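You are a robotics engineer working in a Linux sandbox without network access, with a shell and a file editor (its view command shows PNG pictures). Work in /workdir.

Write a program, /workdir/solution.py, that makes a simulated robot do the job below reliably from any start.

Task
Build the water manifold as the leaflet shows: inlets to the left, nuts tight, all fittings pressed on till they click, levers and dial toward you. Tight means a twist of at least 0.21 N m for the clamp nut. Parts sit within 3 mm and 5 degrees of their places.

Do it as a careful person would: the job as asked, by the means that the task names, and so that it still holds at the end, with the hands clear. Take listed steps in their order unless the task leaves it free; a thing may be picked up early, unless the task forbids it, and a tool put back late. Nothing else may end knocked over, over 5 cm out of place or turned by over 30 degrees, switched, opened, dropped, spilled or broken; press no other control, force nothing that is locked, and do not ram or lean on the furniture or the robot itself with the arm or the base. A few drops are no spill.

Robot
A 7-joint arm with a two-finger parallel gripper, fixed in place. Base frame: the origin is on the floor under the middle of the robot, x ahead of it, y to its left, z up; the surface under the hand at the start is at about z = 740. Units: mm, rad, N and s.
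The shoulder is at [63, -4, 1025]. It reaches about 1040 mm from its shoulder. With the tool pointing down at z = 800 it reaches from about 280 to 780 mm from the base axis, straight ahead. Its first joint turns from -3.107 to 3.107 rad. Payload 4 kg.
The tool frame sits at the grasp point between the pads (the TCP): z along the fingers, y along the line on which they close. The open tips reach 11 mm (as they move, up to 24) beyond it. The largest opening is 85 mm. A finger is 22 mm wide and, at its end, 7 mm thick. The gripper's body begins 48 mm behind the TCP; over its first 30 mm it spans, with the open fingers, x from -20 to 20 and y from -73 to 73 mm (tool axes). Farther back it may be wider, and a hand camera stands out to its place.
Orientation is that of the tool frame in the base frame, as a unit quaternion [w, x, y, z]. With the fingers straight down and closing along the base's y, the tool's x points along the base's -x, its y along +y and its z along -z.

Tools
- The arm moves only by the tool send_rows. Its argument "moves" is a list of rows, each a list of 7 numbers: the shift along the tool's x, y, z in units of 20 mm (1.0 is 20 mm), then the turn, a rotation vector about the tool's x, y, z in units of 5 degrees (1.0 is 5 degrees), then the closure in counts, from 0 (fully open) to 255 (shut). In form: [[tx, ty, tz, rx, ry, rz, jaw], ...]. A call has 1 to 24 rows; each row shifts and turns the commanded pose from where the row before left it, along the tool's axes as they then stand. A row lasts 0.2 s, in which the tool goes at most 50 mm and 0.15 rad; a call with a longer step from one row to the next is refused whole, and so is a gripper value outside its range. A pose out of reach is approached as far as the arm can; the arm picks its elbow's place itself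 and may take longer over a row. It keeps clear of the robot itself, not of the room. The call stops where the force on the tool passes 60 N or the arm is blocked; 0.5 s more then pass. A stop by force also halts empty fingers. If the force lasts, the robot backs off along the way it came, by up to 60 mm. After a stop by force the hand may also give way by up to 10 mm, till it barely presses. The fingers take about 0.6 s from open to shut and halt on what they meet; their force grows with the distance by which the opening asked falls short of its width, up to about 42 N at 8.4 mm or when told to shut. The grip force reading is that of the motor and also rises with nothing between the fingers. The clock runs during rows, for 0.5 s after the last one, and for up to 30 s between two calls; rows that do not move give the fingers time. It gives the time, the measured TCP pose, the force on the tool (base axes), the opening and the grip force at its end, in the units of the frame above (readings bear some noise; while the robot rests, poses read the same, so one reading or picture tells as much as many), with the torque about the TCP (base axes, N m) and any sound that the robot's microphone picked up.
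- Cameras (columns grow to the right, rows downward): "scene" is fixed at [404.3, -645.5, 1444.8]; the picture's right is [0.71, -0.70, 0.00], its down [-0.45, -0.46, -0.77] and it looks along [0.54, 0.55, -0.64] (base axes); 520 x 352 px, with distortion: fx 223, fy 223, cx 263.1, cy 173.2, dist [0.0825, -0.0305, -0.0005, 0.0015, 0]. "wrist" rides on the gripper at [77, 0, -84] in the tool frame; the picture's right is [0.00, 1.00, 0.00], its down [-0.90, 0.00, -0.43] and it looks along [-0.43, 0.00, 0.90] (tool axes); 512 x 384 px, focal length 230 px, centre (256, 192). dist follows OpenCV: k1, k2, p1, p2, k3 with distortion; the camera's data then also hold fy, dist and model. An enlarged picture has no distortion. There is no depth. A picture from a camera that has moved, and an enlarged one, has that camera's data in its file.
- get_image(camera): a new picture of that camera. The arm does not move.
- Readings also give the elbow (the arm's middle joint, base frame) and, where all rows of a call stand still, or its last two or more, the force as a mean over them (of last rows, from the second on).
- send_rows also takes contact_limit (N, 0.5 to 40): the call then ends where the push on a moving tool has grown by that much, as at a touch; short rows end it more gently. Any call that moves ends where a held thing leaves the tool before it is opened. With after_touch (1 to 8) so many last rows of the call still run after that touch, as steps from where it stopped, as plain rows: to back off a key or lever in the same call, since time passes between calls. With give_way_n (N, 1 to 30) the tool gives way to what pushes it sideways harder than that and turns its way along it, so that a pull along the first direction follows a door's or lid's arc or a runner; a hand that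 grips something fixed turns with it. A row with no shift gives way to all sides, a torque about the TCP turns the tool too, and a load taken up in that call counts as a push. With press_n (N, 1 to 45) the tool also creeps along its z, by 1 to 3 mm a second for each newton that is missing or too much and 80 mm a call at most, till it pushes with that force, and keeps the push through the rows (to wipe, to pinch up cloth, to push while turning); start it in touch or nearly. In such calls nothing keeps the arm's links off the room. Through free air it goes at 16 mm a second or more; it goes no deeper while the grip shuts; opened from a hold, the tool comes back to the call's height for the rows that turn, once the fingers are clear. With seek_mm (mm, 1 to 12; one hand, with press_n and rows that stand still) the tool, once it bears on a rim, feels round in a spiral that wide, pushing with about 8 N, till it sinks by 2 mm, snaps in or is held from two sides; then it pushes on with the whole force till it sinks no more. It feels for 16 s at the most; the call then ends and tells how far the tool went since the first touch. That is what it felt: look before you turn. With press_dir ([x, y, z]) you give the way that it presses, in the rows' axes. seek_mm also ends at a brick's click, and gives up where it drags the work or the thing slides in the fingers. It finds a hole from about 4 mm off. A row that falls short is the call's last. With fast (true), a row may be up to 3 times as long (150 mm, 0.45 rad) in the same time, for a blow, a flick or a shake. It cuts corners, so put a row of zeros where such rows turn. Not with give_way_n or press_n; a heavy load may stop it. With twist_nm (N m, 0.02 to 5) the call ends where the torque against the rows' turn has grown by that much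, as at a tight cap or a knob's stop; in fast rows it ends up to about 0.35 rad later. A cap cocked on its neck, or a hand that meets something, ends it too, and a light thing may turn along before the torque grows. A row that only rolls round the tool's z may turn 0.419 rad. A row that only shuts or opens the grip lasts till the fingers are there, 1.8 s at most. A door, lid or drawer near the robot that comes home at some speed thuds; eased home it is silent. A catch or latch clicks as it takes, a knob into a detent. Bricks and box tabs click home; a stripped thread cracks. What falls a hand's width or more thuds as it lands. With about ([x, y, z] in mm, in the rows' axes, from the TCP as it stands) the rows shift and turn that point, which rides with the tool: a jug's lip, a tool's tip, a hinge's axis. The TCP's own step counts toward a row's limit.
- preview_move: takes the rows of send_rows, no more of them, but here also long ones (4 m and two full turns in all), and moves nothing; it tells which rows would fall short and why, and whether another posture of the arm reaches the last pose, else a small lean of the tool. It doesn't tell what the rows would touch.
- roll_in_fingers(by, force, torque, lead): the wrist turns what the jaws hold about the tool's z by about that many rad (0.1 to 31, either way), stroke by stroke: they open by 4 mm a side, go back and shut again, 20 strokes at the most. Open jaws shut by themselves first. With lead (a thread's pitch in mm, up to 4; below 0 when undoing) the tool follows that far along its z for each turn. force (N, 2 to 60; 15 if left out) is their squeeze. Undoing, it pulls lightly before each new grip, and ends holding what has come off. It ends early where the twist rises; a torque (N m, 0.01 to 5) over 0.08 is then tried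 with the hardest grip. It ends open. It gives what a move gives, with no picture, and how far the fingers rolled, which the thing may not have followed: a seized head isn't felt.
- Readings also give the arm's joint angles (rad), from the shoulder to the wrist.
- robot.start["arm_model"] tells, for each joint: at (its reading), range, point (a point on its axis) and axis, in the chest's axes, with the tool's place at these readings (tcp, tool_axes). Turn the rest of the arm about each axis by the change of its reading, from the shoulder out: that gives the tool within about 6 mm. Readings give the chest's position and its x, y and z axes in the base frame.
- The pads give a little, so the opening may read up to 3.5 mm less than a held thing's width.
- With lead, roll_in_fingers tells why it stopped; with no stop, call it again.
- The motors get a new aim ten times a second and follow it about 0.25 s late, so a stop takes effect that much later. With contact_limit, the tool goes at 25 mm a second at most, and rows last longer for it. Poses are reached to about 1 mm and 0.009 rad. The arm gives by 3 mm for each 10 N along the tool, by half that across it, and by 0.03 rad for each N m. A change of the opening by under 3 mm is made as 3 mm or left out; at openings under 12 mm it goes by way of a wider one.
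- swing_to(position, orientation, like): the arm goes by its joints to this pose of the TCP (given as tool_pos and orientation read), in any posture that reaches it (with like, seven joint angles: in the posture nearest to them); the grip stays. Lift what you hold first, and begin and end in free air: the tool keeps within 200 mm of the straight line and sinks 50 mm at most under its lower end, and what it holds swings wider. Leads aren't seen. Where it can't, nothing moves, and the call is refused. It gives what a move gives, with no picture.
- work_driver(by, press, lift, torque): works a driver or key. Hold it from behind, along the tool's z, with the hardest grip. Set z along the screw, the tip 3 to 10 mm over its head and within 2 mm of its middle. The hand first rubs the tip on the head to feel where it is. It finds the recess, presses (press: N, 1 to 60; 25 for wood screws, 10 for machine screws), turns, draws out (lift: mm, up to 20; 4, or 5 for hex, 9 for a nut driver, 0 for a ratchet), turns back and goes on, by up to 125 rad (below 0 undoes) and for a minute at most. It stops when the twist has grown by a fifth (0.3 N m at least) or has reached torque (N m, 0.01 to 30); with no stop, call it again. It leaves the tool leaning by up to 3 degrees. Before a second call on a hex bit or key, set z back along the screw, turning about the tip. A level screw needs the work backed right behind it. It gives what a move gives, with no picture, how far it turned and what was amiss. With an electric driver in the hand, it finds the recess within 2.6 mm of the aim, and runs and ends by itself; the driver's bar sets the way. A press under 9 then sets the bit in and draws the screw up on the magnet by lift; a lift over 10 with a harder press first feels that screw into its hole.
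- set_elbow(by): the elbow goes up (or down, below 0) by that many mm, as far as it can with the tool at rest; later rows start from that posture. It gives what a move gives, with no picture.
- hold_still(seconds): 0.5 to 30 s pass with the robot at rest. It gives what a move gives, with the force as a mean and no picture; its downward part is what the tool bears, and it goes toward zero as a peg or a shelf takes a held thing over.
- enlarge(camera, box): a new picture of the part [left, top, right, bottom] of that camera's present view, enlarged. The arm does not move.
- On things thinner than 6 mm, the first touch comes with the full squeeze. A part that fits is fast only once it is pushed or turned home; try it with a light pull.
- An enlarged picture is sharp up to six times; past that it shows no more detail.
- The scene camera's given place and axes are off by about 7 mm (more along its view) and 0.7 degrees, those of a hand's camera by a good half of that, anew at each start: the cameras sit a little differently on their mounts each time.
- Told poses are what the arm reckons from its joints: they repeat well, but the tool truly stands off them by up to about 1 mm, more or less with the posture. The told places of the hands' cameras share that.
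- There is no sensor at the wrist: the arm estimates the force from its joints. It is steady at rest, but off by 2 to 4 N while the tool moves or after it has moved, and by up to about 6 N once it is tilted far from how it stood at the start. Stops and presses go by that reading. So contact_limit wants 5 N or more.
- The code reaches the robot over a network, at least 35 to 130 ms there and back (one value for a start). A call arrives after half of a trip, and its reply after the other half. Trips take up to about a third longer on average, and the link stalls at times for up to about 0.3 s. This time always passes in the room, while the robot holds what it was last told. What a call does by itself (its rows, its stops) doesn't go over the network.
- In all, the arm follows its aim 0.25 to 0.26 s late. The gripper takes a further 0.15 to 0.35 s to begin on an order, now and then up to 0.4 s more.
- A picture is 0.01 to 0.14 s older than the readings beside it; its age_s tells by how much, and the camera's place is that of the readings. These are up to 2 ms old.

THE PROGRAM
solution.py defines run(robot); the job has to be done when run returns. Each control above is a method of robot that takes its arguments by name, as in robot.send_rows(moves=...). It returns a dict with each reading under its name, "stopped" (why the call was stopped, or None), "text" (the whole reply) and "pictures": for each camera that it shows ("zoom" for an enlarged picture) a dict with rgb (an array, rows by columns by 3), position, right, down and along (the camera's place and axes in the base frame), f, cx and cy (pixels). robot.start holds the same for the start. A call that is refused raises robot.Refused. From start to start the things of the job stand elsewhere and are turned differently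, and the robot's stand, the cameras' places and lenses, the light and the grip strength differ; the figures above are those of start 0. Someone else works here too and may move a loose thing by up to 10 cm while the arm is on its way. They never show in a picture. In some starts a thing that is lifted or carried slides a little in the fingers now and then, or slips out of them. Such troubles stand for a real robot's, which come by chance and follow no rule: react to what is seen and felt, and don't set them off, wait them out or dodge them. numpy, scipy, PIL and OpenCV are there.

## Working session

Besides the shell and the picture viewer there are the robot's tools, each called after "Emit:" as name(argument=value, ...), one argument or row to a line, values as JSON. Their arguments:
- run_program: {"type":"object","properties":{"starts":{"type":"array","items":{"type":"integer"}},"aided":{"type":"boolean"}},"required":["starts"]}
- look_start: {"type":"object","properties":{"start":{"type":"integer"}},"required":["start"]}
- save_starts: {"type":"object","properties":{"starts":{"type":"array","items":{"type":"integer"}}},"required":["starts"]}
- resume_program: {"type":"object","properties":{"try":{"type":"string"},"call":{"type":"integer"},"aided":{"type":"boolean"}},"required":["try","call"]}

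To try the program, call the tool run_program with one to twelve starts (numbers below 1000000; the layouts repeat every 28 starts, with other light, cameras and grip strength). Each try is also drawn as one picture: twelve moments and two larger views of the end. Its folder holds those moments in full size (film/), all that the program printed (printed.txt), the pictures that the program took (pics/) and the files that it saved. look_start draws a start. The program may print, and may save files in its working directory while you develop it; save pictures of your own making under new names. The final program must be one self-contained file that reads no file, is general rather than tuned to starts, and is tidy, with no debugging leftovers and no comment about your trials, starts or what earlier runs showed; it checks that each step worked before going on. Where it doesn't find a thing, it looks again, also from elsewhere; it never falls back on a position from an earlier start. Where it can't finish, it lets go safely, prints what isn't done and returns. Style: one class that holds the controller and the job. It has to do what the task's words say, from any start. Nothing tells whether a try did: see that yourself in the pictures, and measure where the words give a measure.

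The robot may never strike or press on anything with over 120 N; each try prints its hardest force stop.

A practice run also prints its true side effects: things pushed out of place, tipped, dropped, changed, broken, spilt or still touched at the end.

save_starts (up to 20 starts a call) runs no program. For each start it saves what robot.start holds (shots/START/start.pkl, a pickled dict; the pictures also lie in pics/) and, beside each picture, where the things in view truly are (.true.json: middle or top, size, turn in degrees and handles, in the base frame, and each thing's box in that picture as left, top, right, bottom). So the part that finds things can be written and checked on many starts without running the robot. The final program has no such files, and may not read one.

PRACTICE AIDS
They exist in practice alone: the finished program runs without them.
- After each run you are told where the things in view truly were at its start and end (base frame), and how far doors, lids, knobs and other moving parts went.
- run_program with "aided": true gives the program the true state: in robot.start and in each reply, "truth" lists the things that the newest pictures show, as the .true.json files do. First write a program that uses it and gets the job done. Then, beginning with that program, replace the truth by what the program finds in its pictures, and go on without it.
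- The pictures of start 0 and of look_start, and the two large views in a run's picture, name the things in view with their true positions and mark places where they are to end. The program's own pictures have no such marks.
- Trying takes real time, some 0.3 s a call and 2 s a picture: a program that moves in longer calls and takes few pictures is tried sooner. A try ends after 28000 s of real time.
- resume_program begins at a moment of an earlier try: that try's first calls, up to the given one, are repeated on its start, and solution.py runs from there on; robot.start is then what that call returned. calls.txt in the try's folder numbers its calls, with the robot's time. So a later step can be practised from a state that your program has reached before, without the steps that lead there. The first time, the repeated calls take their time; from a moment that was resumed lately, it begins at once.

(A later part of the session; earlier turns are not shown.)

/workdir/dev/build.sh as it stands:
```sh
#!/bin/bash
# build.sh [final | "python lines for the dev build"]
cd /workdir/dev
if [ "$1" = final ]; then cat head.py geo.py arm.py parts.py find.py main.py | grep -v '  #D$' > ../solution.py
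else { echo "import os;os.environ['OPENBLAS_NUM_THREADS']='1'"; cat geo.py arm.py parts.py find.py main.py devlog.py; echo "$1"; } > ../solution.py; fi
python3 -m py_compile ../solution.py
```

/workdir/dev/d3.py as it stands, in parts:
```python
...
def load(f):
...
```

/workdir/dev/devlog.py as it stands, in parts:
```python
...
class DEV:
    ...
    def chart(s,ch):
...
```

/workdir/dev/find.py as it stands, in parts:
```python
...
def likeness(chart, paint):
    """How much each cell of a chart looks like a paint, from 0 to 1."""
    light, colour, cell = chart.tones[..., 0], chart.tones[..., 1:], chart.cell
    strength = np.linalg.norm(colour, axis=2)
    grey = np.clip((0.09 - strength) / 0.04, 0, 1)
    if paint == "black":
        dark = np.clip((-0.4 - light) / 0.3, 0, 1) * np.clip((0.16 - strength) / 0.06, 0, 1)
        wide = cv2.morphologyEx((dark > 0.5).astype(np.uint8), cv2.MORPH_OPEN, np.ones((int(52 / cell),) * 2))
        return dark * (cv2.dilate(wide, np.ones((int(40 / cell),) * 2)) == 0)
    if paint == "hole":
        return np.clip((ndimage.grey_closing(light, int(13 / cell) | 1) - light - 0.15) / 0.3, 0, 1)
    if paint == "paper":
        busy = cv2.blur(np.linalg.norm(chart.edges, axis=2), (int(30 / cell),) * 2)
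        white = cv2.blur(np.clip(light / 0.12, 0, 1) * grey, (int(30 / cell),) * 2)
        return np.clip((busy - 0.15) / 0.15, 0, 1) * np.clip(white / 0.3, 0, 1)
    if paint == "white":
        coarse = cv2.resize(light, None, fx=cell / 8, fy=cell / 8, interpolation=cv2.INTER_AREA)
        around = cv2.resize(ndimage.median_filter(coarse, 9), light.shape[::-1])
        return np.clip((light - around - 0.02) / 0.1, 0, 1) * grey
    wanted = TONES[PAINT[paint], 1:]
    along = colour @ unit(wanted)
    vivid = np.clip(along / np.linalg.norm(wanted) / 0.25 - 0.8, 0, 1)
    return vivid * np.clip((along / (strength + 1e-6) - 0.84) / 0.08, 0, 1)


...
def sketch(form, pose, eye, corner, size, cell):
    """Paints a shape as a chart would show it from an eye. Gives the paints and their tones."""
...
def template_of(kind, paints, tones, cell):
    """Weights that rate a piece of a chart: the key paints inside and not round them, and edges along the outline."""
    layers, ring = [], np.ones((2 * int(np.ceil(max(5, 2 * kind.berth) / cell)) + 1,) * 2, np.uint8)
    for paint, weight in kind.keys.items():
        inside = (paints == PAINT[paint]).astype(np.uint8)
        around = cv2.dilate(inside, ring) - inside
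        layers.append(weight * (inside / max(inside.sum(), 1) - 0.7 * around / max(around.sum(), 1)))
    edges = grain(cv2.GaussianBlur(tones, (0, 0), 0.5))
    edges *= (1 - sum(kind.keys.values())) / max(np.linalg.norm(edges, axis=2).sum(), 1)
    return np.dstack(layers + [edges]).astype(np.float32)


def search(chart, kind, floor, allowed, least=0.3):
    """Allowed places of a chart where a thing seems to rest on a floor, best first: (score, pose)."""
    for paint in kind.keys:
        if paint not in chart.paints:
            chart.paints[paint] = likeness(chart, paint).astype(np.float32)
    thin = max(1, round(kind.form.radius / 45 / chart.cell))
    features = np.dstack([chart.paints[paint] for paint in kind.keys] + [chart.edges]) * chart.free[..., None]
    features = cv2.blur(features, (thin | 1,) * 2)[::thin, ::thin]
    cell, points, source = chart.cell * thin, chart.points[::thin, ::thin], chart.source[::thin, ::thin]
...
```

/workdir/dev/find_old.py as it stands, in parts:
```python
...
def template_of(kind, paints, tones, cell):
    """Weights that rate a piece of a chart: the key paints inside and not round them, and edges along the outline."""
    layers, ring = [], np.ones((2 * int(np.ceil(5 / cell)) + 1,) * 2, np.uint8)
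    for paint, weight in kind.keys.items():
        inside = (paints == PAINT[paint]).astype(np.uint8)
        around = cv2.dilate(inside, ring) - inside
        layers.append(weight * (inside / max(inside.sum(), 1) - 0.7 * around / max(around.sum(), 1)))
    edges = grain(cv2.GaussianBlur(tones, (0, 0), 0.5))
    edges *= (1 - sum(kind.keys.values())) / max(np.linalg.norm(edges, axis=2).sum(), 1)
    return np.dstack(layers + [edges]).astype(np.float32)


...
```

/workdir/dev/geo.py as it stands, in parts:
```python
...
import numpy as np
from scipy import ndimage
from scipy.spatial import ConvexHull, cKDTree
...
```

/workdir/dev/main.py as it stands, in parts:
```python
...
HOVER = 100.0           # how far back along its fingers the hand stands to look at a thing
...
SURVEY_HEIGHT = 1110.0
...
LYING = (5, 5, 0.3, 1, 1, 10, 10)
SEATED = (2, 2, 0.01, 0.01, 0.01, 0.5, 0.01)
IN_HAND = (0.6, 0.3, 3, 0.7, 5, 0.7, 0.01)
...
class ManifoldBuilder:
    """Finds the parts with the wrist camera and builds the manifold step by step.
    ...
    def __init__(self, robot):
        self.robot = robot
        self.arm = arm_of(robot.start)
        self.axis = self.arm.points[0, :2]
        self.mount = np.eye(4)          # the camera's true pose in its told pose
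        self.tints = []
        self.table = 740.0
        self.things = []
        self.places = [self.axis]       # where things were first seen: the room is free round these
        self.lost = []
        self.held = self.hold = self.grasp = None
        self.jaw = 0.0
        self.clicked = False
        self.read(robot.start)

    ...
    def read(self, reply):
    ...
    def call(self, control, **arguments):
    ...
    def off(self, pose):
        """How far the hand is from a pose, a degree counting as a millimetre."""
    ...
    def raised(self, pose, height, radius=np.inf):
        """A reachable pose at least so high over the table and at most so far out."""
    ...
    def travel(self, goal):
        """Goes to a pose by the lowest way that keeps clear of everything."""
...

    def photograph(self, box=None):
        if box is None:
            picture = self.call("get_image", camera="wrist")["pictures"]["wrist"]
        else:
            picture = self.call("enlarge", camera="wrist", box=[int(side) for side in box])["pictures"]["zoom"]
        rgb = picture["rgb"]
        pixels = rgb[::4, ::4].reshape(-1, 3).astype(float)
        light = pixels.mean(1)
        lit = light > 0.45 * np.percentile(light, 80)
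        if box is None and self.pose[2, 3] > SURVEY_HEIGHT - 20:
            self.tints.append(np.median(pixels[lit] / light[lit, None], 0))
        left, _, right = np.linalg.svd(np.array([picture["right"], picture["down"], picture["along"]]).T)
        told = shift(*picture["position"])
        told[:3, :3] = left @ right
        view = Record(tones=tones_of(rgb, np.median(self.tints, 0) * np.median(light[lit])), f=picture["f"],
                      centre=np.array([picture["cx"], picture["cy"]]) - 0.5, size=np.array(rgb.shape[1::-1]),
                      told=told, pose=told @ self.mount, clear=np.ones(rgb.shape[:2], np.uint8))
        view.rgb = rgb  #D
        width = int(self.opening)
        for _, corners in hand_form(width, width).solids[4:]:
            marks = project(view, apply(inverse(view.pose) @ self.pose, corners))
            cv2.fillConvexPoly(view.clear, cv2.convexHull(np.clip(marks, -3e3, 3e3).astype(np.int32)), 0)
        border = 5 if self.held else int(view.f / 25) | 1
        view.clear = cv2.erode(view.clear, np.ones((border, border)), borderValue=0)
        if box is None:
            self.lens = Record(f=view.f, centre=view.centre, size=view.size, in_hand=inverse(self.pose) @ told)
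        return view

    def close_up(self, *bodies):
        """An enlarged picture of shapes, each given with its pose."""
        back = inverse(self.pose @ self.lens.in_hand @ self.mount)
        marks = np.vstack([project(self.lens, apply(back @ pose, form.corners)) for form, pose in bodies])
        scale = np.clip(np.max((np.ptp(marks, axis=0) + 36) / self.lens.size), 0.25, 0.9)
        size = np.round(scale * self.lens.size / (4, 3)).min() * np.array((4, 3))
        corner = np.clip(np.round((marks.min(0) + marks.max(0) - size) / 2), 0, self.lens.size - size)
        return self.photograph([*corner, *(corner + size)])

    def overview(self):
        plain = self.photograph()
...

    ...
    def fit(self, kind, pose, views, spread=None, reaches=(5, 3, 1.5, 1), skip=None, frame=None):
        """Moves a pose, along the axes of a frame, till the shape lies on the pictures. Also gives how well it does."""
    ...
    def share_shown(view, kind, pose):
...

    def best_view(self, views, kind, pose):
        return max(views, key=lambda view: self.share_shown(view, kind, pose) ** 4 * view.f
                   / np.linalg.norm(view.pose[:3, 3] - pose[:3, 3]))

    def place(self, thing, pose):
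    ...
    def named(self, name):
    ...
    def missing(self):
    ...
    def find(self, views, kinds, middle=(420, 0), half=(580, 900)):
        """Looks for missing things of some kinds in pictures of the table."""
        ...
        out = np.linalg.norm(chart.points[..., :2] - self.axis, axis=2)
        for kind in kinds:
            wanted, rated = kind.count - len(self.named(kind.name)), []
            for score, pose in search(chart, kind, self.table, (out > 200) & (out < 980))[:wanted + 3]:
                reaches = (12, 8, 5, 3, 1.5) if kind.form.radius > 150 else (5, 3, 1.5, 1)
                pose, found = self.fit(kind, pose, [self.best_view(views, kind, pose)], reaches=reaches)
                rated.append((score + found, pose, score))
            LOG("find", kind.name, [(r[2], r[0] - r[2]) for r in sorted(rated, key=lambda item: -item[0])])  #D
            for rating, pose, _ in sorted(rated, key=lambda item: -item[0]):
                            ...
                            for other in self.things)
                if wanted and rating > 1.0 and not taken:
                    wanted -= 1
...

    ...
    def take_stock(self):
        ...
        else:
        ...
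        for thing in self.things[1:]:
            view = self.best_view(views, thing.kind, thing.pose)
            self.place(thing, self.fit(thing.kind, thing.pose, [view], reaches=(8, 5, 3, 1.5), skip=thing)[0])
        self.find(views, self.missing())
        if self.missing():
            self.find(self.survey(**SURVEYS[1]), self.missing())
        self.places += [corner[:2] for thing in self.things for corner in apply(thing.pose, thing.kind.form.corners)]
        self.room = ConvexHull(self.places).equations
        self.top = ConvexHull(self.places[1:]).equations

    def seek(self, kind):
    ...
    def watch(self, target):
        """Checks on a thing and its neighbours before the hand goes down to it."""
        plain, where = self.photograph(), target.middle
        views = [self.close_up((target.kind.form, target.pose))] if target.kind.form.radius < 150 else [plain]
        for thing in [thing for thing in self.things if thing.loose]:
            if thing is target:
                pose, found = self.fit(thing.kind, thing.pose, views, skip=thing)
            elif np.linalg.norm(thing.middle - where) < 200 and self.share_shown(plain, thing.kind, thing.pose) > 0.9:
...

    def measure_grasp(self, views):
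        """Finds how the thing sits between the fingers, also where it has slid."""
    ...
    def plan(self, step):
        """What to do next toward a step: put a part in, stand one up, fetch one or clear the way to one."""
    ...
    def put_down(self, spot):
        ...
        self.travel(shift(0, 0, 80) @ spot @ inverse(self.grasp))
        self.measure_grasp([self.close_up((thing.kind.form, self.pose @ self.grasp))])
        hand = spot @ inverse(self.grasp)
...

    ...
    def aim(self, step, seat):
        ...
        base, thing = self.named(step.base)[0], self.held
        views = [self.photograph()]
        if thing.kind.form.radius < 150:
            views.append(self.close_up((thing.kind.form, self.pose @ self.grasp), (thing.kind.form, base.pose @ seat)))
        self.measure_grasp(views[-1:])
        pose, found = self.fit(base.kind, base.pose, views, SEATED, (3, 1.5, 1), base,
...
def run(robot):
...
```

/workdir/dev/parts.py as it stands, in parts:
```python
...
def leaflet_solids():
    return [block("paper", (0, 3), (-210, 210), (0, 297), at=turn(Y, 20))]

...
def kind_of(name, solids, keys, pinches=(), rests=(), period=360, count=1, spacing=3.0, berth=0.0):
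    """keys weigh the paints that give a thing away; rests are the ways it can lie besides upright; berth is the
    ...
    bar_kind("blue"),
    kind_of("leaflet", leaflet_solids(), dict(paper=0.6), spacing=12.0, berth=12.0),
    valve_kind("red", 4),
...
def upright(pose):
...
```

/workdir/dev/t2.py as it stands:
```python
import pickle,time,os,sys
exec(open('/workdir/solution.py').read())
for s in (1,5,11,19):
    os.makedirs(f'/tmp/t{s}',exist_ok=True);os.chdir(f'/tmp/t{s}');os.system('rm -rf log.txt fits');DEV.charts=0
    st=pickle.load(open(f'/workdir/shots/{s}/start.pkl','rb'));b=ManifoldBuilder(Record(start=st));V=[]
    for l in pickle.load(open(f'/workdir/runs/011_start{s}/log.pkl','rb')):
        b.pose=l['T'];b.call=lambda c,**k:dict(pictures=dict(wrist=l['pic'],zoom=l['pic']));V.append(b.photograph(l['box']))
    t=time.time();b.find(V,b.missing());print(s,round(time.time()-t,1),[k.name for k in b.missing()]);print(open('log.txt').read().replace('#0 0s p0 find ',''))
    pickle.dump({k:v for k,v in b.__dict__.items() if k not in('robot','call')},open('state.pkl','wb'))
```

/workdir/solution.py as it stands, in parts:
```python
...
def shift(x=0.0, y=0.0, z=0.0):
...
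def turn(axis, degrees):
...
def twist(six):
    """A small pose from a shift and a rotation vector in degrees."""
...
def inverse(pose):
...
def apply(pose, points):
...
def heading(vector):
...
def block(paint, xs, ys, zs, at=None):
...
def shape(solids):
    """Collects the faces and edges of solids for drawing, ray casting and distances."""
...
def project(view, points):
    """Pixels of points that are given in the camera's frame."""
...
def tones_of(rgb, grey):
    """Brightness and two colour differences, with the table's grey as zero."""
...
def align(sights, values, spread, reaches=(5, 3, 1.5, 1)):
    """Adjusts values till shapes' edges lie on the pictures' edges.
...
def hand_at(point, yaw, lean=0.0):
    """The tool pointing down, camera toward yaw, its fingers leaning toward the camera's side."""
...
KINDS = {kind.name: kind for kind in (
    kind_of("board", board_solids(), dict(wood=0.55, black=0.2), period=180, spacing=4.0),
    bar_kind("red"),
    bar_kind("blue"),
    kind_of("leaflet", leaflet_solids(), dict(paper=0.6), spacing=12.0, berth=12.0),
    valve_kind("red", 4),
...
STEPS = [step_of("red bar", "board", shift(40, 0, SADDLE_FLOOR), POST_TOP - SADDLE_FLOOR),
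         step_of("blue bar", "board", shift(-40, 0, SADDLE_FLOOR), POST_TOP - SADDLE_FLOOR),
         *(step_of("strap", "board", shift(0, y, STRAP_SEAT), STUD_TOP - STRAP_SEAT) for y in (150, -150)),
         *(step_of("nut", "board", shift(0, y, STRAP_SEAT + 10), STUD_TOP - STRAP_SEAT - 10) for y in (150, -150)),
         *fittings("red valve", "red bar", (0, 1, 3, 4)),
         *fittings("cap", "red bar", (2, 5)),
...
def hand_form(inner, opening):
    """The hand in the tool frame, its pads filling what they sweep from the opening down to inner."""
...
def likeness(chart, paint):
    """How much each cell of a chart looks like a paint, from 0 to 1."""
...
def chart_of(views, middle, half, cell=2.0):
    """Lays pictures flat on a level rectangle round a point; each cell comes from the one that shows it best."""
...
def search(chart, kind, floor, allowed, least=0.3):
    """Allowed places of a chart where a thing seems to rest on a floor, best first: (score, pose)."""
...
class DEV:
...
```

View /tmp/a.png

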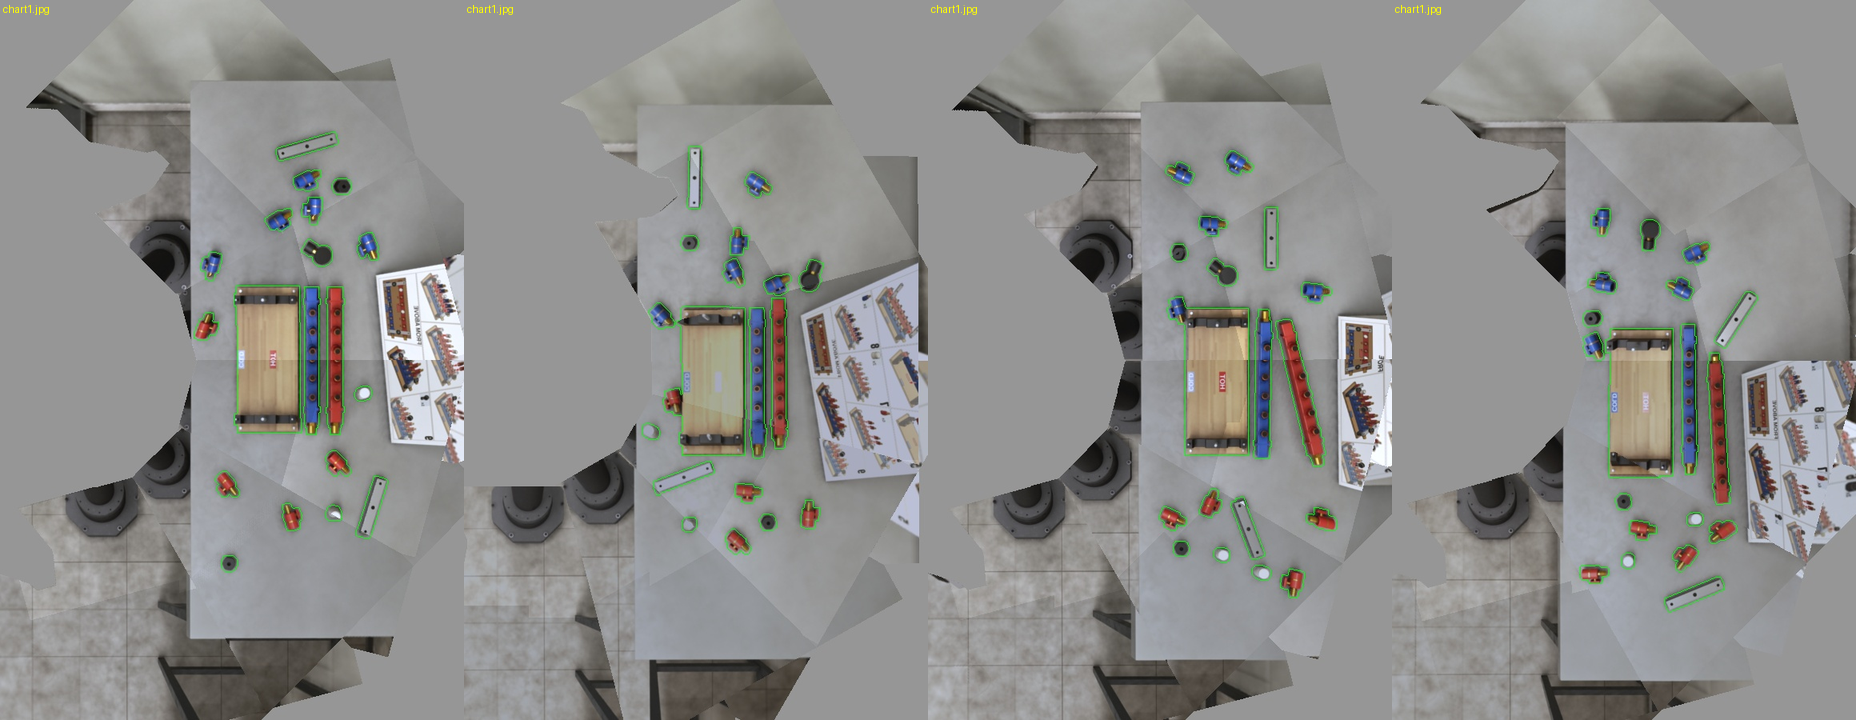

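```bash
cd /workdir; python3 - <<'E'
p='/workdir/dev/main.py';s=open(p).read()
old=s[s.index("    def photograph(self, box=None):"):s.index("    def close_up(")]
new='''    def photograph(self, box=None):
        """A picture from the wrist, or an enlarged part of the last one, with the fingers masked off."""
        if box is None:
            picture = self.call("get_image", camera="wrist")["pictures"]["wrist"]
            pixels = picture["rgb"][::4, ::4].reshape(-1, 3).astype(float)
            light = pixels.mean(1)
            lit = light > 0.45 * np.percentile(light, 80)
            if self.pose[2, 3] > SURVEY_HEIGHT - 20:
                self.tints.append(np.median(pixels[lit] / light[lit, None], 0))
            grey = np.median(self.tints, 0) * np.median(light[lit])
        else:
            left, top, right, bottom = box = [int(side) for side in box]
            picture = self.call("enlarge", camera="wrist", box=box)["pictures"]["zoom"]
            grey = self.plain.grey * picture["rgb"].mean() / self.plain.rgb[top:bottom, left:right].mean()
        rgb, told = picture["rgb"], shift(*picture["position"])
        told[:3, :3] = Rotation.from_matrix(np.array([picture["right"], picture["down"], picture["along"]]).T).as_matrix()
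        view = Record(rgb=rgb, grey=grey, tones=tones_of(rgb, grey), f=picture["f"], size=np.array(rgb.shape[1::-1]),
                      centre=np.array([picture["cx"], picture["cy"]]) - 0.5, told=told, pose=told @ self.mount)
        clear, width = np.ones(rgb.shape[:2], np.uint8), int(self.opening)
        for _, corners in hand_form(width, width).solids[4:]:
            marks = project(view, apply(inverse(view.pose) @ self.pose, corners))
            cv2.fillConvexPoly(clear, cv2.convexHull(np.clip(marks, -3e3, 3e3).astype(np.int32)), 0)
        border = 5 if self.held else int(view.f / 25) | 1
        view.clear = cv2.erode(clear, np.ones((border, border)), borderValue=0)
        if box is None:
            self.plain = view
        return view

'''
s=s.replace(old,new)
old=s[s.index("    def close_up("):s.index("    def overview(")]
new='''    def look_at(self, kind, *poses):
        """A picture and, of a small thing, an enlarged one that shows it at the given poses."""
        plain = self.photograph()
        if kind.form.radius > 150:
            return [plain]
        marks = np.vstack([project(plain, apply(inverse(plain.pose) @ pose, kind.form.corners)) for pose in poses])
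        scale = np.clip(np.max((np.ptp(marks, axis=0) + 36) / plain.size), 0.25, 0.9)
        size = np.round(scale * plain.size / (4, 3)).min() * np.array((4, 3))
        corner = np.clip(np.round((marks.min(0) + marks.max(0) - size) / 2), 0, plain.size - size)
        return [plain, self.photograph([*corner, *(corner + size)])]

'''
s=s.replace(old,new)
s=s.replace('''        plain, where = self.photograph(), target.middle
        views = [self.close_up((target.kind.form, target.pose))] if target.kind.form.radius < 150 else [plain]
''','''        views, where = self.look_at(target.kind, target.pose), target.middle
        plain = views[0]
''').replace("pose, found = self.fit(thing.kind, thing.pose, views, skip=thing)","pose, found = self.fit(thing.kind, thing.pose, views[-1:], skip=thing)")
s=s.replace("self.measure_grasp([self.close_up((thing.kind.form, self.pose @ self.grasp))])","self.measure_grasp(self.look_at(thing.kind, self.pose @ self.grasp)[-1:])")
s=s.replace('''        views = [self.photograph()]
        if thing.kind.form.radius < 150:
            views.append(self.close_up((thing.kind.form, self.pose @ self.grasp), (thing.kind.form, base.pose @ seat)))
''','''        views = self.look_at(thing.kind, self.pose @ self.grasp, base.pose @ seat)
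''').replace('''        views = [self.photograph()]
        if thing.kind.form.radius < 150:
            views.append(self.close_up((thing.kind.form, thing.pose)))
''','''        views = self.look_at(thing.kind, thing.pose)
''').replace("        self.tints = []\n","        self.tints, self.plain = [], None\n")
open(p,'w').write(s)
E
dev/build.sh; cat > /tmp/v.py <<'E'
import pickle,time,os,sys,cProfile,pstats
exec(open('/workdir/solution.py').read());os.chdir('/tmp');DEV.draw=False
ims=[]
for s,(x,y,yaw) in {1:(815,-2,-5),5:(720,85,-8),11:(870,105,0),19:(745,245,-3)}.items():
    st=pickle.load(open(f'/workdir/shots/{s}/start.pkl','rb'));b=ManifoldBuilder(Record(start=st));V=[]
    for l in pickle.load(open(f'/workdir/runs/011_start{s}/log.pkl','rb')):
        b.pose=l['T'];b.call=lambda c,**k:dict(pictures=dict(wrist=l['pic'],zoom=l['pic']));V.append(b.photograph(l['box']))
    ch=chart_of(V,(420,0,750),(580,900));ims.append((255*likeness(ch,'paper'))[150:800,280:].astype('u1'))
    K=KINDS['leaflet'];F=search(ch,K,740,ch.points[...,0]>500,.1);print(s,[(round(a,2),p[:2,3].round(),round(heading(p[:3,0]))) for a,p in F[:3]])
    T=shift(x,y,740)@turn(Z,yaw)
    P=[v for v in V[::3] if b.share_shown(v,K,T)>.15]
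    for w,lean in ((210,20),):
        f=shape([block("paper",(0,3),(-w,w),(0,297))])
        def at(v): return T@twist([v[0],v[1],0,0,0,v[2]])@turn(Y,lean+v[3])@np.diag([1,1+v[4]/210,1,1])
        val,fo=align([(f,v,lambda u,bk=inverse(v.pose):bk@at(u),()) for v in P],np.zeros(5),(30,30,10,5,10),(25,15,10,6,3,2,1.5));print('  ',len(P),val.round(1),round(fo,2))
    if s==19:
        cProfile.run('b.find(V,b.missing())','/tmp/prof');pstats.Stats('/tmp/prof').sort_stats('cumtime').print_stats(14)
cv2.imwrite('/tmp/a.png',np.hstack(ims))
E
python3 /tmp/v.py | cut -c1-150 | grep -v '^$'
```

```text
1 [(0.31, array([800., -12.]), 173), (0.31, array([806.,  30.]), 173), (0.28, array([872.,  -6.]), 179)]
   2 [-3.9 -0.6  3.   0.  -0.2] 0.5
5 [(0.39, array([650.,  96.]), 0), (0.39, array([650.,  18.]), 0), (0.39, array([650.,  66.]), 0)]
   3 [-6.3  9.4 -1.2 10.3  2.2] 0.84
11 [(0.28, array([866., 102.]), 179), (0.26, array([860., 150.]), 173), (0.26, array([854.,  48.]), 176)]
   2 [-0.4 -0.8 -0.6  0.7 -1.4] 0.61
19 [(0.34, array([680., 222.]), -3), (0.32, array([674., 114.]), -3), (0.3, array([722., 246.]), -3)]
   3 [-2.5  1.  -0.5  2.  -0.4] 0.55
Wed Dec 30 23:19:01 2026    /tmp/prof
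         9661001 function calls (9660640 primitive calls) in 64.192 seconds
   Ordered by: cumulative time
   List reduced from 294 to 14 due to restriction <14>
   ncalls  tottime  percall  cumtime  percall filename:lineno(function)
        1    0.000    0.000   64.192   64.192 {built-in method builtins.exec}
        1    0.001    0.001   64.192   64.192 <string>:1(<module>)
        1    0.014    0.014   64.191   64.191 <string>:940(find)
       10    0.503    0.050   61.470    6.147 <string>:630(search)
    13761   40.983    0.003   40.983    0.003 {matchTemplate}
    13771    0.328    0.000   19.609    0.001 <string>:641(template)
    13771    2.260    0.000   10.788    0.001 <string>:600(sketch)
    13771    1.006    0.000    8.337    0.001 <string>:618(template_of)
   523954    3.454    0.000    3.454    0.000 {method 'reduce' of 'numpy.ufunc' objects}
   445355    0.225    0.000    3.273    0.000 {method 'mean' of 'numpy.ndarray' objects}
    13786    1.433    0.000    2.845    0.000 <string>:553(grain)
    13771    0.066    0.000    2.807    0.000 {method 'sort' of 'list' objects}
```

View /tmp/a.png

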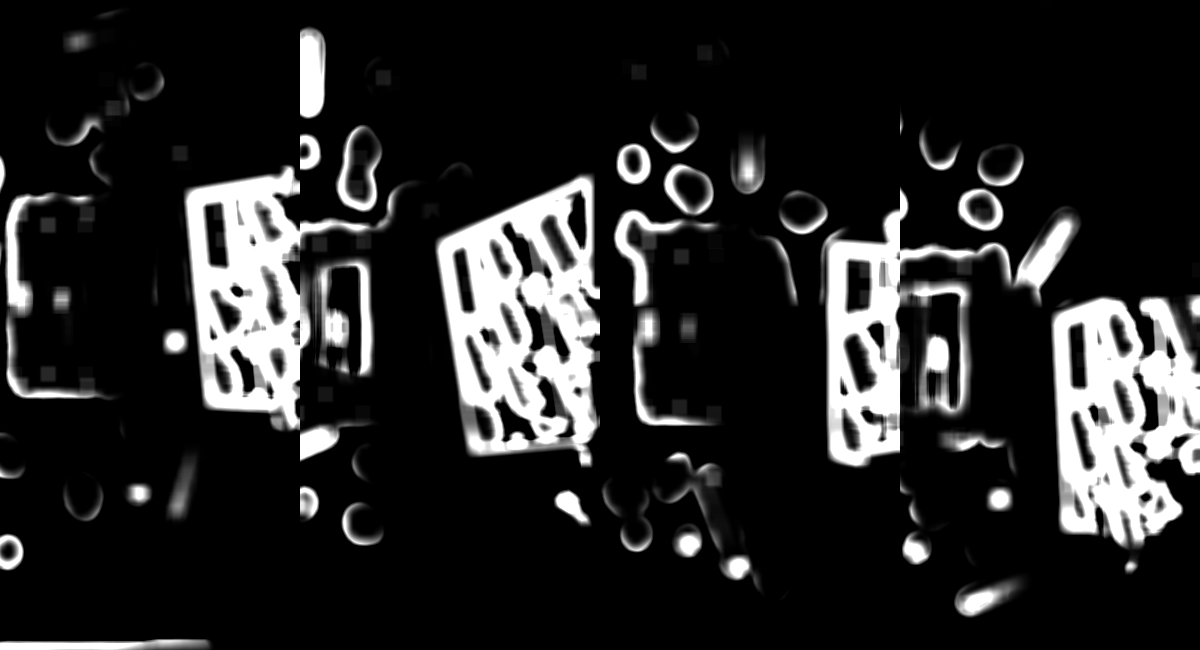

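```bash
cd /workdir; python3 - <<'E'
p='/workdir/dev/find.py';s=open(p).read()
s=s[:s.index("def search(")]
s=s.replace('''    if paint == "paper":
        busy = cv2.blur(np.linalg.norm(chart.edges, axis=2), (int(30 / cell),) * 2)
        white = cv2.blur(np.clip(light / 0.12, 0, 1) * grey, (int(30 / cell),) * 2)
        return np.clip((busy - 0.15) / 0.15, 0, 1) * np.clip(white / 0.3, 0, 1)
''','''    if paint == "paper":
        busy = cv2.blur(np.linalg.norm(chart.edges, axis=2), (int(30 / cell),) * 2)
        white = cv2.blur(np.clip(light / 0.12, 0, 1) * grey, (int(30 / cell),) * 2)
        return np.clip((busy - 0.15) / 0.15, 0, 1) * np.clip(white / 0.3, 0, 1)
''').replace("np.ceil(max(5, 2 * kind.berth) / cell)","np.ceil(5 / cell)")
s+='''def search(chart, kind, floor, allowed, most):
    """Allowed places of a chart where a thing seems to rest on a floor, best first: (score, pose)."""
    for paint in kind.keys:
        if paint not in chart.paints:
            chart.paints[paint] = likeness(chart, paint).astype(np.float32)
    thin = max(1, round(kind.form.radius / 45 / chart.cell))
    features = np.dstack([chart.paints[paint] for paint in kind.keys] + [chart.edges]) * chart.free[..., None]
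    features = cv2.blur(features, (thin | 1,) * 2)[::thin, ::thin]
    cell, points, source = chart.cell * thin, chart.points[::thin, ::thin], chart.source[::thin, ::thin]
    rim = int((np.linalg.norm(kind.form.corners, axis=1).max() + 12) / cell)
    size, window = 2 * rim + 1, (rim // 2 | 1,) * 2
    pieces = sliding_window_view(np.pad(features, ((rim, rim), (rim, rim), (0, 0))), (size, size, features.shape[2]))

    def templates(poses, at, eye):
        corner = at - (rim * cell, rim * cell, 0)
        drawn = (sketch(kind.form, shift(*at[:2], floor) @ pose, eye, corner, size, cell) for pose in poses)
        return np.array([template_of(kind, paints, tones, cell) for paints, tones in drawn])

    def rate(cells, bank):
        flat, batches = bank.reshape(len(bank), -1).T, np.array_split(cells, len(cells) // 100 + 1)
        return np.vstack([pieces[batch[:, 0], batch[:, 1]].reshape(len(batch), len(flat)) @ flat for batch in batches])

    step, trials = min(12.0, np.degrees(2 * cell / kind.form.radius)), []
    for rest in kind.rests:
        period = kind.period if upright(rest) else 360
        trials += [turn(Z, yaw) @ rest for yaw in np.linspace(0, period, int(np.ceil(period / step)), endpoint=False)]
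    bank = templates(trials, points[0, 0], points[0, 0] + 450 * Z)
    usual = cv2.blur((bank[-1, ..., 0] > 0).astype(np.float32), window)[rim, rim]
    hopeful = allowed[::thin, ::thin] & (source >= 0) & (cv2.blur(features[..., 0], window) > 0.3 * usual)
    cells = np.argwhere(hopeful)
    cells = cells[cells.sum(1) % 2 == 0]
    scores, found = rate(cells, bank), []
    rough = scores.max(1)
    while len(found) < most and np.any(rough > 0.2):
        peak = np.argmax(rough)
        rough[np.linalg.norm(cells - cells[peak], axis=1) < max(22, 0.3 * kind.form.radius) / cell] = 0
        likely, at = [trials[index] for index in np.argsort(-scores[peak])[:14]], tuple(cells[peak])
        near = np.clip(cells[peak] + np.argwhere(np.ones((11, 11))) - 5, 0, np.array(hopeful.shape) - 1)
        exact = rate(near, templates(likely, points[at], chart.eyes[source[at]]))
        where, which = np.unravel_index(np.argmax(exact), exact.shape)
        found.append((float(exact.max()), shift(*points[tuple(near[where])][:2], floor) @ likely[which]))
    return sorted(found, key=lambda item: -item[0])


def search_leaflet(chart, floor, allowed):
    """Rough poses of the leaflet: the straight near edge of the largest patch of printed paper."""
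    paper = ((likeness(chart, "paper") > 0.5) & chart.free & allowed).astype(np.uint8)
    for operation, width in ((cv2.MORPH_OPEN, 10), (cv2.MORPH_CLOSE, 45), (cv2.MORPH_OPEN, 50)):
        disc = cv2.getStructuringElement(cv2.MORPH_ELLIPSE, (int(width / chart.cell) | 1,) * 2)
        paper = cv2.morphologyEx(paper, operation, disc)
    count, labels, sizes, _ = cv2.connectedComponentsWithStats(paper)
    found = []
    for label in 1 + np.argsort(-sizes[1:count, cv2.CC_STAT_AREA])[:2]:
        points, edges = chart.points[labels == label], []
        for yaw in heading(points.mean(0)) + np.arange(-60, 61):
            depth, along, _ = (points @ turn(Z, yaw)[:3, :3]).T
            for front in np.percentile(depth, (0.5, 2, 5)):
                strip, before = along[(depth > front) & (depth < front + 14)], np.sum((depth < front) & (depth > front - 14))
                edges.append((len(strip) - before, yaw, front, np.median(strip)))
        _, yaw, front, along = max(edges)
        found += [(0.6, turn(Z, yaw) @ shift(front + 6, along + aside, floor)) for aside in (0, -20, 20)]
    return found
'''
open(p,'w').write(s)
p='/workdir/dev/geo.py';s=open(p).read()
s=s.replace("from scipy import ndimage","from numpy.lib.stride_tricks import sliding_window_view\nfrom scipy import ndimage");open(p,'w').write(s)
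p='/workdir/dev/parts.py';s=open(p).read()
s=s.replace("at=turn(Y, 20))]","at=turn(Y, 24))]").replace('''kind_of("leaflet", leaflet_solids(), dict(paper=0.6), spacing''','''kind_of("leaflet", leaflet_solids(), {}, spacing''');open(p,'w').write(s)
p='/workdir/dev/main.py';s=open(p).read()
s=s.replace('''            for score, pose in search(chart, kind, self.table, (out > 200) & (out < 980))[:wanted + 3]:
                reaches = (12, 8, 5, 3, 1.5) if kind.form.radius > 150 else (5, 3, 1.5, 1)
                pose, found = self.fit(kind, pose, [self.best_view(views, kind, pose)], reaches=reaches)
                rated.append((score + found, pose, score))
''','''            guesses = search(chart, kind, self.table, allowed, wanted + 3) if kind.keys else search_leaflet(chart, self.table, allowed)
            for score, pose in guesses:
                pose, found = self.locate(kind, pose, views)
                rated.append((score + found, pose, score))
''').replace('''        for kind in kinds:
            wanted, rated''','''        allowed = (out > 200) & (out < 980)
        for kind in kinds:
            wanted, rated''')
s=s.replace('''    def best_view(self, views, kind, pose):
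        return max(views, key=lambda view: self.share_shown(view, kind, pose) ** 4 * view.f
                   / np.linalg.norm(view.pose[:3, 3] - pose[:3, 3]))
''','''    def locate(self, kind, pose, views, skip=None):
        """Fits a thing, from a rough pose, in those pictures of a survey that show it best."""
        def worth(view):
            return self.share_shown(view, kind, pose) ** 4 * view.f / np.linalg.norm(view.pose[:3, 3] - pose[:3, 3])

        views = sorted(views, key=worth, reverse=True)
        if kind.name == "leaflet":
            return self.fit(kind, pose, views[:3], LEANING, (22, 15, 10, 6, 3, 2), skip, pose)
        return self.fit(kind, pose, views[:1], None, (12, 8, 5, 3, 1.5) if kind.form.radius > 150 else (5, 3, 1.5, 1), skip)
''').replace('''            view = self.best_view(views, thing.kind, thing.pose)
            self.place(thing, self.fit(thing.kind, thing.pose, [view], reaches=(8, 5, 3, 1.5), skip=thing)[0])
''','''            self.place(thing, self.locate(thing.kind, thing.pose, views, thing)[0])
''').replace("SEATED = (","LEANING = (20, 20, 0.01, 0.01, 4, 6, 0.01)\nSEATED = (")
open(p,'w').write(s)
E
dev/build.sh;python3 dev/t2.py | cut -c1-110; python3 dev/mont.py 4 0.6 $(for s in 1 5 11 19; do ls /tmp/t$s/fits/*leaflet* | awk -F_ '{print $NF,$0}' | sort -r | head -1 | cut -d' ' -f2; done) $(for s in 1 5 11 19; do ls /tmp/t$s/fits/*board* | head -1; done)
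```

```text
1 8.2 ['cap']
board ((0.64 0.55) (0.41 0.39) (0.40 0.39) (0.37 0.38))
red bar ((0.58 0.66) (0.39 0.36) (0.38 0.36) (0.41 0.29))
blue bar ((0.55 0.62) (0.36 0.43) (0.34 0.43) (0.32 0.34))
leaflet ((0.60 0.85) (0.60 0.84) (0.60 0.51) (0.60 0.38) (0.60 0.35) (0.60 0.23))
red valve ((0.73 0.93) (0.73 0.90) (0.67 0.92) (0.71 0.78) (0.43 0.53) (0.44 0.46) (0.40 0.42))
blue valve ((0.72 0.88) (0.71 0.88) (0.68 0.88) (0.60 0.80) (0.57 0.79) (0.40 0.51) (0.40 0.46) (0.39 0.36))
gauge ((0.75 0.86) (0.52 0.41) (0.38 0.35) (0.14 0.16))
nut ((0.83 0.95) (0.77 0.70) (0.45 0.41) (0.46 0.32) (0.44 0.33))
cap ((0.72 0.86) (0.43 0.43) (0.42 0.38) (0.30 0.31) (0.38 0.19))
strap ((0.56 0.92) (0.61 0.82) (0.35 0.51) (0.42 0.43) (0.37 0.45))

5 8.0 []
board ((0.43 0.66) (0.25 0.54) (0.29 0.26) (0.26 0.26))
red bar ((0.64 0.64) (0.45 0.50) (0.39 0.45) (0.43 0.29))
blue bar ((0.60 0.64) (0.45 0.51) (0.41 0.37) (0.30 0.38))
leaflet ((0.60 0.75) (0.60 0.75) (0.60 0.52) (0.60 0.46) (0.60 0.45) (0.60 0.44))
red valve ((0.69 0.93) (0.63 0.87) (0.66 0.80) (0.50 0.84) (0.35 0.49) (0.36 0.35) (0.28 0.21))
blue valve ((0.68 0.87) (0.67 0.87) (0.66 0.87) (0.59 0.89) (0.61 0.82) (0.37 0.42) (0.37 0.38) (0.39 0.30))
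gauge ((0.70 0.87) (0.62 0.40) (0.57 0.36) (0.41 0.45))
nut ((0.80 0.86) (0.55 0.90) (0.44 0.44) (0.48 0.34) (0.43 0.35))
cap ((0.50 0.80) (0.45 0.78) (0.42 0.44) (0.44 0.30) (0.37 0.25))
strap ((0.70 0.67) (0.54 0.68) (0.41 0.52) (0.42 0.33) (0.42 0.27))

11 8.5 []
board ((0.62 0.73) (0.42 0.25) (0.34 0.31) (0.39 0.20))
red bar ((0.62 0.81) (0.41 0.62) (0.39 0.48) (0.33 0.35))
blue bar ((0.56 0.63) (0.37 0.57) (0.37 0.39) (0.28 0.44))
leaflet ((0.60 0.58) (0.60 0.49) (0.60 0.45) (0.60 0.43) (0.60 0.43) (0.60 0.08))
red valve ((0.70 0.91) (0.67 0.92) (0.64 0.95) (0.71 0.88) (0.45 0.41) (0.38 0.45) (0.36 0.42))
blue valve ((0.68 0.94) (0.69 0.93) (0.65 0.94) (0.67 0.91) (0.61 0.91) (0.39 0.48) (0.40 0.46) (0.41 0.37))
gauge ((0.75 0.91) (0.49 0.50) (0.54 0.41) (0.31 0.11))
nut ((0.70 0.97) (0.86 0.68) (0.46 0.42) (0.53 0.31) (0.41 0.37))
cap ((0.61 0.89) (0.64 0.81) (0.37 0.45) (0.35 0.45) (0.33 0.26))
strap ((0.63 0.97) (0.68 0.67) (0.39 0.54) (0.40 0.30) (0.40 0.28))

19 8.3 []
board ((0.54 0.57) (0.41 0.40) (0.43 0.32) (0.30 0.15))
red bar ((0.65 0.67) (0.40 0.53) (0.41 0.43) (0.29 0.23))
blue bar ((0.62 0.58) (0.40 0.38) (0.30 0.36) (0.32 0.18))
leaflet ((0.60 0.85) (0.60 0.84) (0.60 0.84) (0.60 0.24) (0.60 0.21) (0.60 0.20))
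red valve ((0.76 0.92) (0.71 0.96) (0.62 0.94) (0.69 0.82) (0.45 0.50) (0.42 0.43) (0.37 0.43))
blue valve ((0.70 0.96) (0.64 0.95) (0.64 0.90) (0.63 0.89) (0.61 0.84) (0.40 0.58) (0.39 0.40) (0.38 0.40))
gauge ((0.64 0.83) (0.46 0.49) (0.36 0.39) (0.21 0.11))
nut ((0.83 0.82) (0.64 0.94) (0.44 0.34) (0.38 0.35) (0.32 0.12))
cap ((0.73 0.83) (0.69 0.73) (0.44 0.29) (0.33 0.31) (0.26 0.28))
strap ((0.67 0.87) (0.66 0.56) (0.38 0.48) (0.38 0.40) (0.37 0.29))
```

View /tmp/a.png

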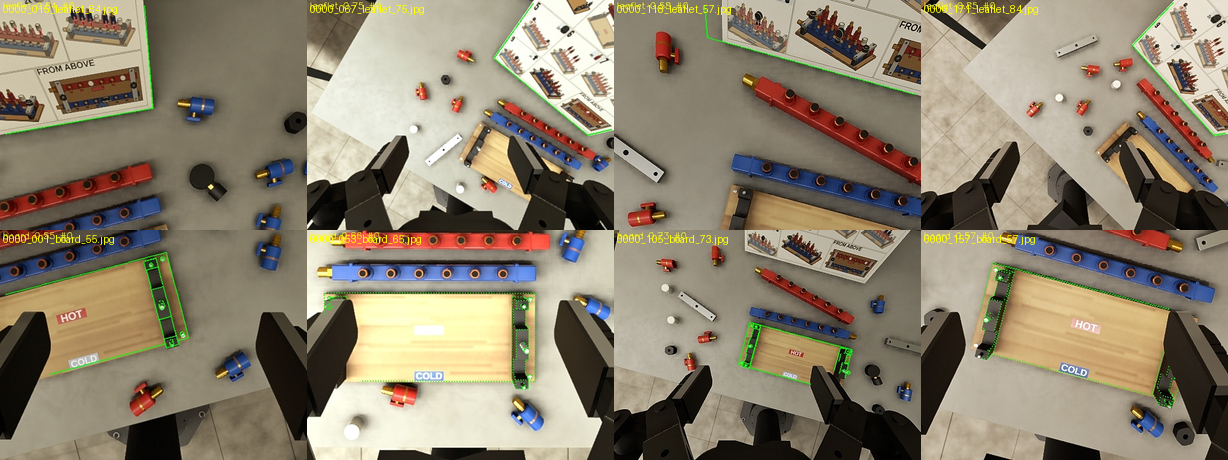

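```bash
cd /workdir; python3 - <<'E'
p='/workdir/dev/find.py';s=open(p).read()
s=s.replace('''                strip, before = along[(depth > front) & (depth < front + 14)], np.sum((depth < front) & (depth > front - 14))
                edges.append((len(strip) - before, yaw, front, np.median(strip)))
        _, yaw, front, along = max(edges)
        found += [(0.6, turn(Z, yaw) @ shift(front + 6, along + aside, floor)) for aside in (0, -20, 20)]
''','''                step = np.sum(np.sign(depth - front) * (np.abs(depth - front) < 14))
                edges.append((step, yaw, front, np.percentile(along[depth < front + 45], (1, 99)).mean()))
        _, yaw, front, along = max(edges)
        score = 0.7 * min(1.0, max(edges)[0] * chart.cell ** 2 / (14 * 380))
        found += [(score, turn(Z, yaw) @ shift(front + 4, along + aside, floor)) for aside in (0, -12, 12)]
''')
open(p,'w').write(s)
p='/workdir/dev/main.py';s=open(p).read()
s=s.replace("views[:3], LEANING, (22, 15, 10, 6, 3, 2)","views[:4], LEANING, (14, 10, 6, 3, 2)").replace("wanted + 3)","wanted + 5)").replace("rating > 1.0 and",'rating > (0.9 if kind.name == "board" else 1.05) and')
s=s.replace('''        self.places += [corner[:2] for thing in self.things for corner in apply(thing.pose, thing.kind.form.corners)]
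        self.room = ConvexHull(self.places).equations
        self.top = ConvexHull(self.places[1:]).equations
''','''        self.bound()

    def bound(self):
        """The table reaches at least as far as the things on it, and no wall stands between them and the robot."""
        corners = np.vstack([apply(thing.pose, thing.kind.form.corners) for thing in self.things])
        self.top = ConvexHull(corners[corners[:, 2] < self.table + 30, :2]).equations
        self.room = ConvexHull(np.vstack([corners[:, :2], self.axis + (0, 150), self.axis - (0, 150)])).equations
''').replace('''        self.places = [self.axis]       # where things were first seen: the room is free round these
''','''        self.top = self.room = None     # the sides of the known table top and of the room known to be free
''')
open(p,'w').write(s)
E
dev/build.sh;python3 dev/t2.py | grep -E "^[0-9]|leaflet|^cap"|cut -c1-100
cat > dev/t3.py <<'E'
import pickle,time,os,sys
exec(open('/workdir/solution.py').read());os.chdir('/tmp')
def dry(f):
    b=ManifoldBuilder.__new__(ManifoldBuilder);b.__dict__.update(pickle.load(open(f,'rb')))
    for t in b.things: t.kind=KINDS[t.kind.name]
    B=b.named('board')[0]
    if B.pose[0,0]<0: b.place(B,B.pose@turn(Z,180))
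    b.bound();b.pose=turn(Z,15)@hand_at((570,0,1110),0,25);n=[0]
    def move(*p,**k): b.pose=p[-1];n[0]+=len(p)
    b.move=move;out=[];t0=time.process_time();worst=0
    for st in STEPS:
        o=''
        try:
            for it in range(8):
                t=time.process_time();p=b.plan(st);worst=max(worst,time.process_time()-t);b.opening=40
                b.travel(p.hold.hand@shift(0,0,-HOVER));th=p.thing
                if p.seat is None and p.spot is None: o+='R';b.place(th,p.end);continue
                b.held,b.hold,b.grasp,b.opening=th,p.hold,inverse(p.hold.hand)@th.pose,p.hold.width
                L=shift(0,0,25)@p.hold.hand;b.pose=b.raised(L,L[2,3]-b.table+70)
                goal=p.spot if p.seat is None else b.named(st.base)[0].pose@p.seat
                b.travel(shift(0,0,80)@goal@inverse(b.grasp));b.place(th,goal);b.held=None;b.pose=goal@inverse(b.grasp)@shift(0,0,-HOVER)
                if p.seat is not None: th.loose=False;o+='m';break
                o+='x' if th.kind is not st.kind else 's' if upright(goal) and abs(p.hold.hand[2,2])<.9 and len(th.kind.rests)>1 else 'f'
        except (RuntimeError,InterruptedError) as e: o+='!'+repr(e)[:22];b.held=None
        out.append(o)
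    print(f.split('/')[-2],' '.join(out),'cpu %.0f worst %.1f rows %d'%(time.process_time()-t0,worst,n[0]))
for f in sys.argv[1:]: dry(f)
E
python3 dev/t3.py /tmp/t{1,5,11,19}/state.pkl
```

```text
1 9.6 ['cap']
leaflet ((0.57 0.83) (0.57 0.83) (0.57 0.83) (0.14 0.44) (0.14 0.44) (0.14 0.41))
cap ((0.72 0.86) (0.43 0.43) (0.42 0.38) (0.42 0.25) (0.27 0.35) (0.30 0.31) (0.38 0.19))
5 9.3 []
leaflet ((0.62 0.80) (0.62 0.80) (0.62 0.80) (0.15 0.21) (0.15 0.11) (0.15 0.10))
cap ((0.50 0.80) (0.45 0.78) (0.42 0.44) (0.44 0.30) (0.34 0.38) (0.37 0.25) (0.26 0.24))
11 9.9 ['leaflet']
leaflet ((0.53 0.43) (0.53 0.43) (0.53 0.42) (0.10 0.14) (0.10 0.13) (0.10 0.09))
cap ((0.61 0.89) (0.64 0.81) (0.37 0.45) (0.35 0.45) (0.42 0.27) (0.33 0.26) (0.31 0.24))
19 9.1 []
leaflet ((0.70 0.83) (0.70 0.83) (0.70 0.83) (0.26 0.23) (0.26 0.22) (0.26 0.22))
cap ((0.73 0.83) (0.69 0.73) (0.37 0.44) (0.44 0.29) (0.33 0.31) (0.35 0.28) (0.26 0.28))
Still running in the background as job /tmp/bash_jobs.1000/40e1cbeec1b8 (pid 3763).
```

```bash
cat /tmp/bash_jobs.1000/40e1cbeec1b8/stdout | tail -3; kill -- -$(cat /tmp/bash_jobs.1000/40e1cbeec1b8/pid); cd /workdir; cat > /tmp/p.py <<'E'
import cProfile,pstats,sys,signal
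sys.argv=['x','/tmp/t5/state.pkl']
def h(*a): raise KeyboardInterrupt
signal.signal(signal.SIGALRM,h);signal.alarm(60)
pr=cProfile.Profile();pr.enable()
try: exec(open('/workdir/dev/t3.py').read().replace("out.append(o)","out.append(o);print(o,round(time.process_time()-t0,1),end=' | ')"))
except KeyboardInterrupt: pass
pr.disable();pstats.Stats(pr).sort_stats('cumtime').print_stats(22)
E
python3 /tmp/p.py | cut -c1-130 | grep -v '^$'; python3 dev/mont.py 3 0.8 $(ls /tmp/t11/fits/*leaflet* | head -1)
```

```text
19 9.1 []
leaflet ((0.70 0.83) (0.70 0.83) (0.70 0.83) (0.26 0.23) (0.26 0.22) (0.26 0.22))
cap ((0.73 0.83) (0.69 0.73) (0.37 0.44) (0.44 0.29) (0.33 0.31) (0.35 0.28) (0.26 0.28))
!RuntimeError('no red b 2.6 | m 2.8 | m 2.9 | fm 3.4 | m 3.5 | m 3.6 | fsm 4.4 | fsm 4.8 | fsm 5.5 | x!RuntimeError('no red v 6.4 
   Ordered by: cumulative time
   List reduced from 2261 to 22 due to restriction <22>
   ncalls  tottime  percall  cumtime  percall filename:lineno(function)
    399/1    0.032    0.000   60.001   60.001 {built-in method builtins.exec}
        1    0.000    0.000   60.000   60.000 <string>:1(<module>)
        1    0.001    0.001   59.194   59.194 <string>:3(dry)
   110/97    0.000    0.000   58.290    0.601 {built-in method builtins.next}
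       19    0.000    0.000   58.289    3.068 <string>:1241(plan)
       78    0.001    0.000   58.288    0.747 <string>:1249(options)
    15074    0.360    0.000   55.878    0.004 <string>:1120(burden)
       26    0.001    0.000   55.810    2.147 <string>:1213(staged)
       93    0.016    0.000   53.161    0.572 <string>:1170(direct)
       12    0.021    0.002   52.995    4.416 <string>:1196(spot_for)
       73    0.000    0.000   50.927    0.698 <string>:1246(ready)
      943    0.112    0.000   46.171    0.049 <string>:1160(seat_for)
    16703    4.614    0.000   30.494    0.002 <string>:1106(gap)
    42176    2.918    0.000   25.458    0.001 <string>:303(joints_for)
   126982    5.685    0.000   18.957    0.000 <string>:292(forward)
    45409    2.676    0.000   13.261    0.000 <string>:136(distance)
  1024645   11.849    0.000   11.849    0.000 {method 'reduce' of 'numpy.ufunc' objects}
   912366    2.868    0.000   10.189    0.000 <string>:26(turn)
     1090    0.090    0.000    9.969    0.009 <string>:1137(holds)
   153827    0.073    0.000    8.992    0.000 {method 'max' of 'numpy.ndarray' objects}
    45529    8.928    0.000    8.928    0.000 {method 'reduceat' of 'numpy.ufunc' objects}
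```

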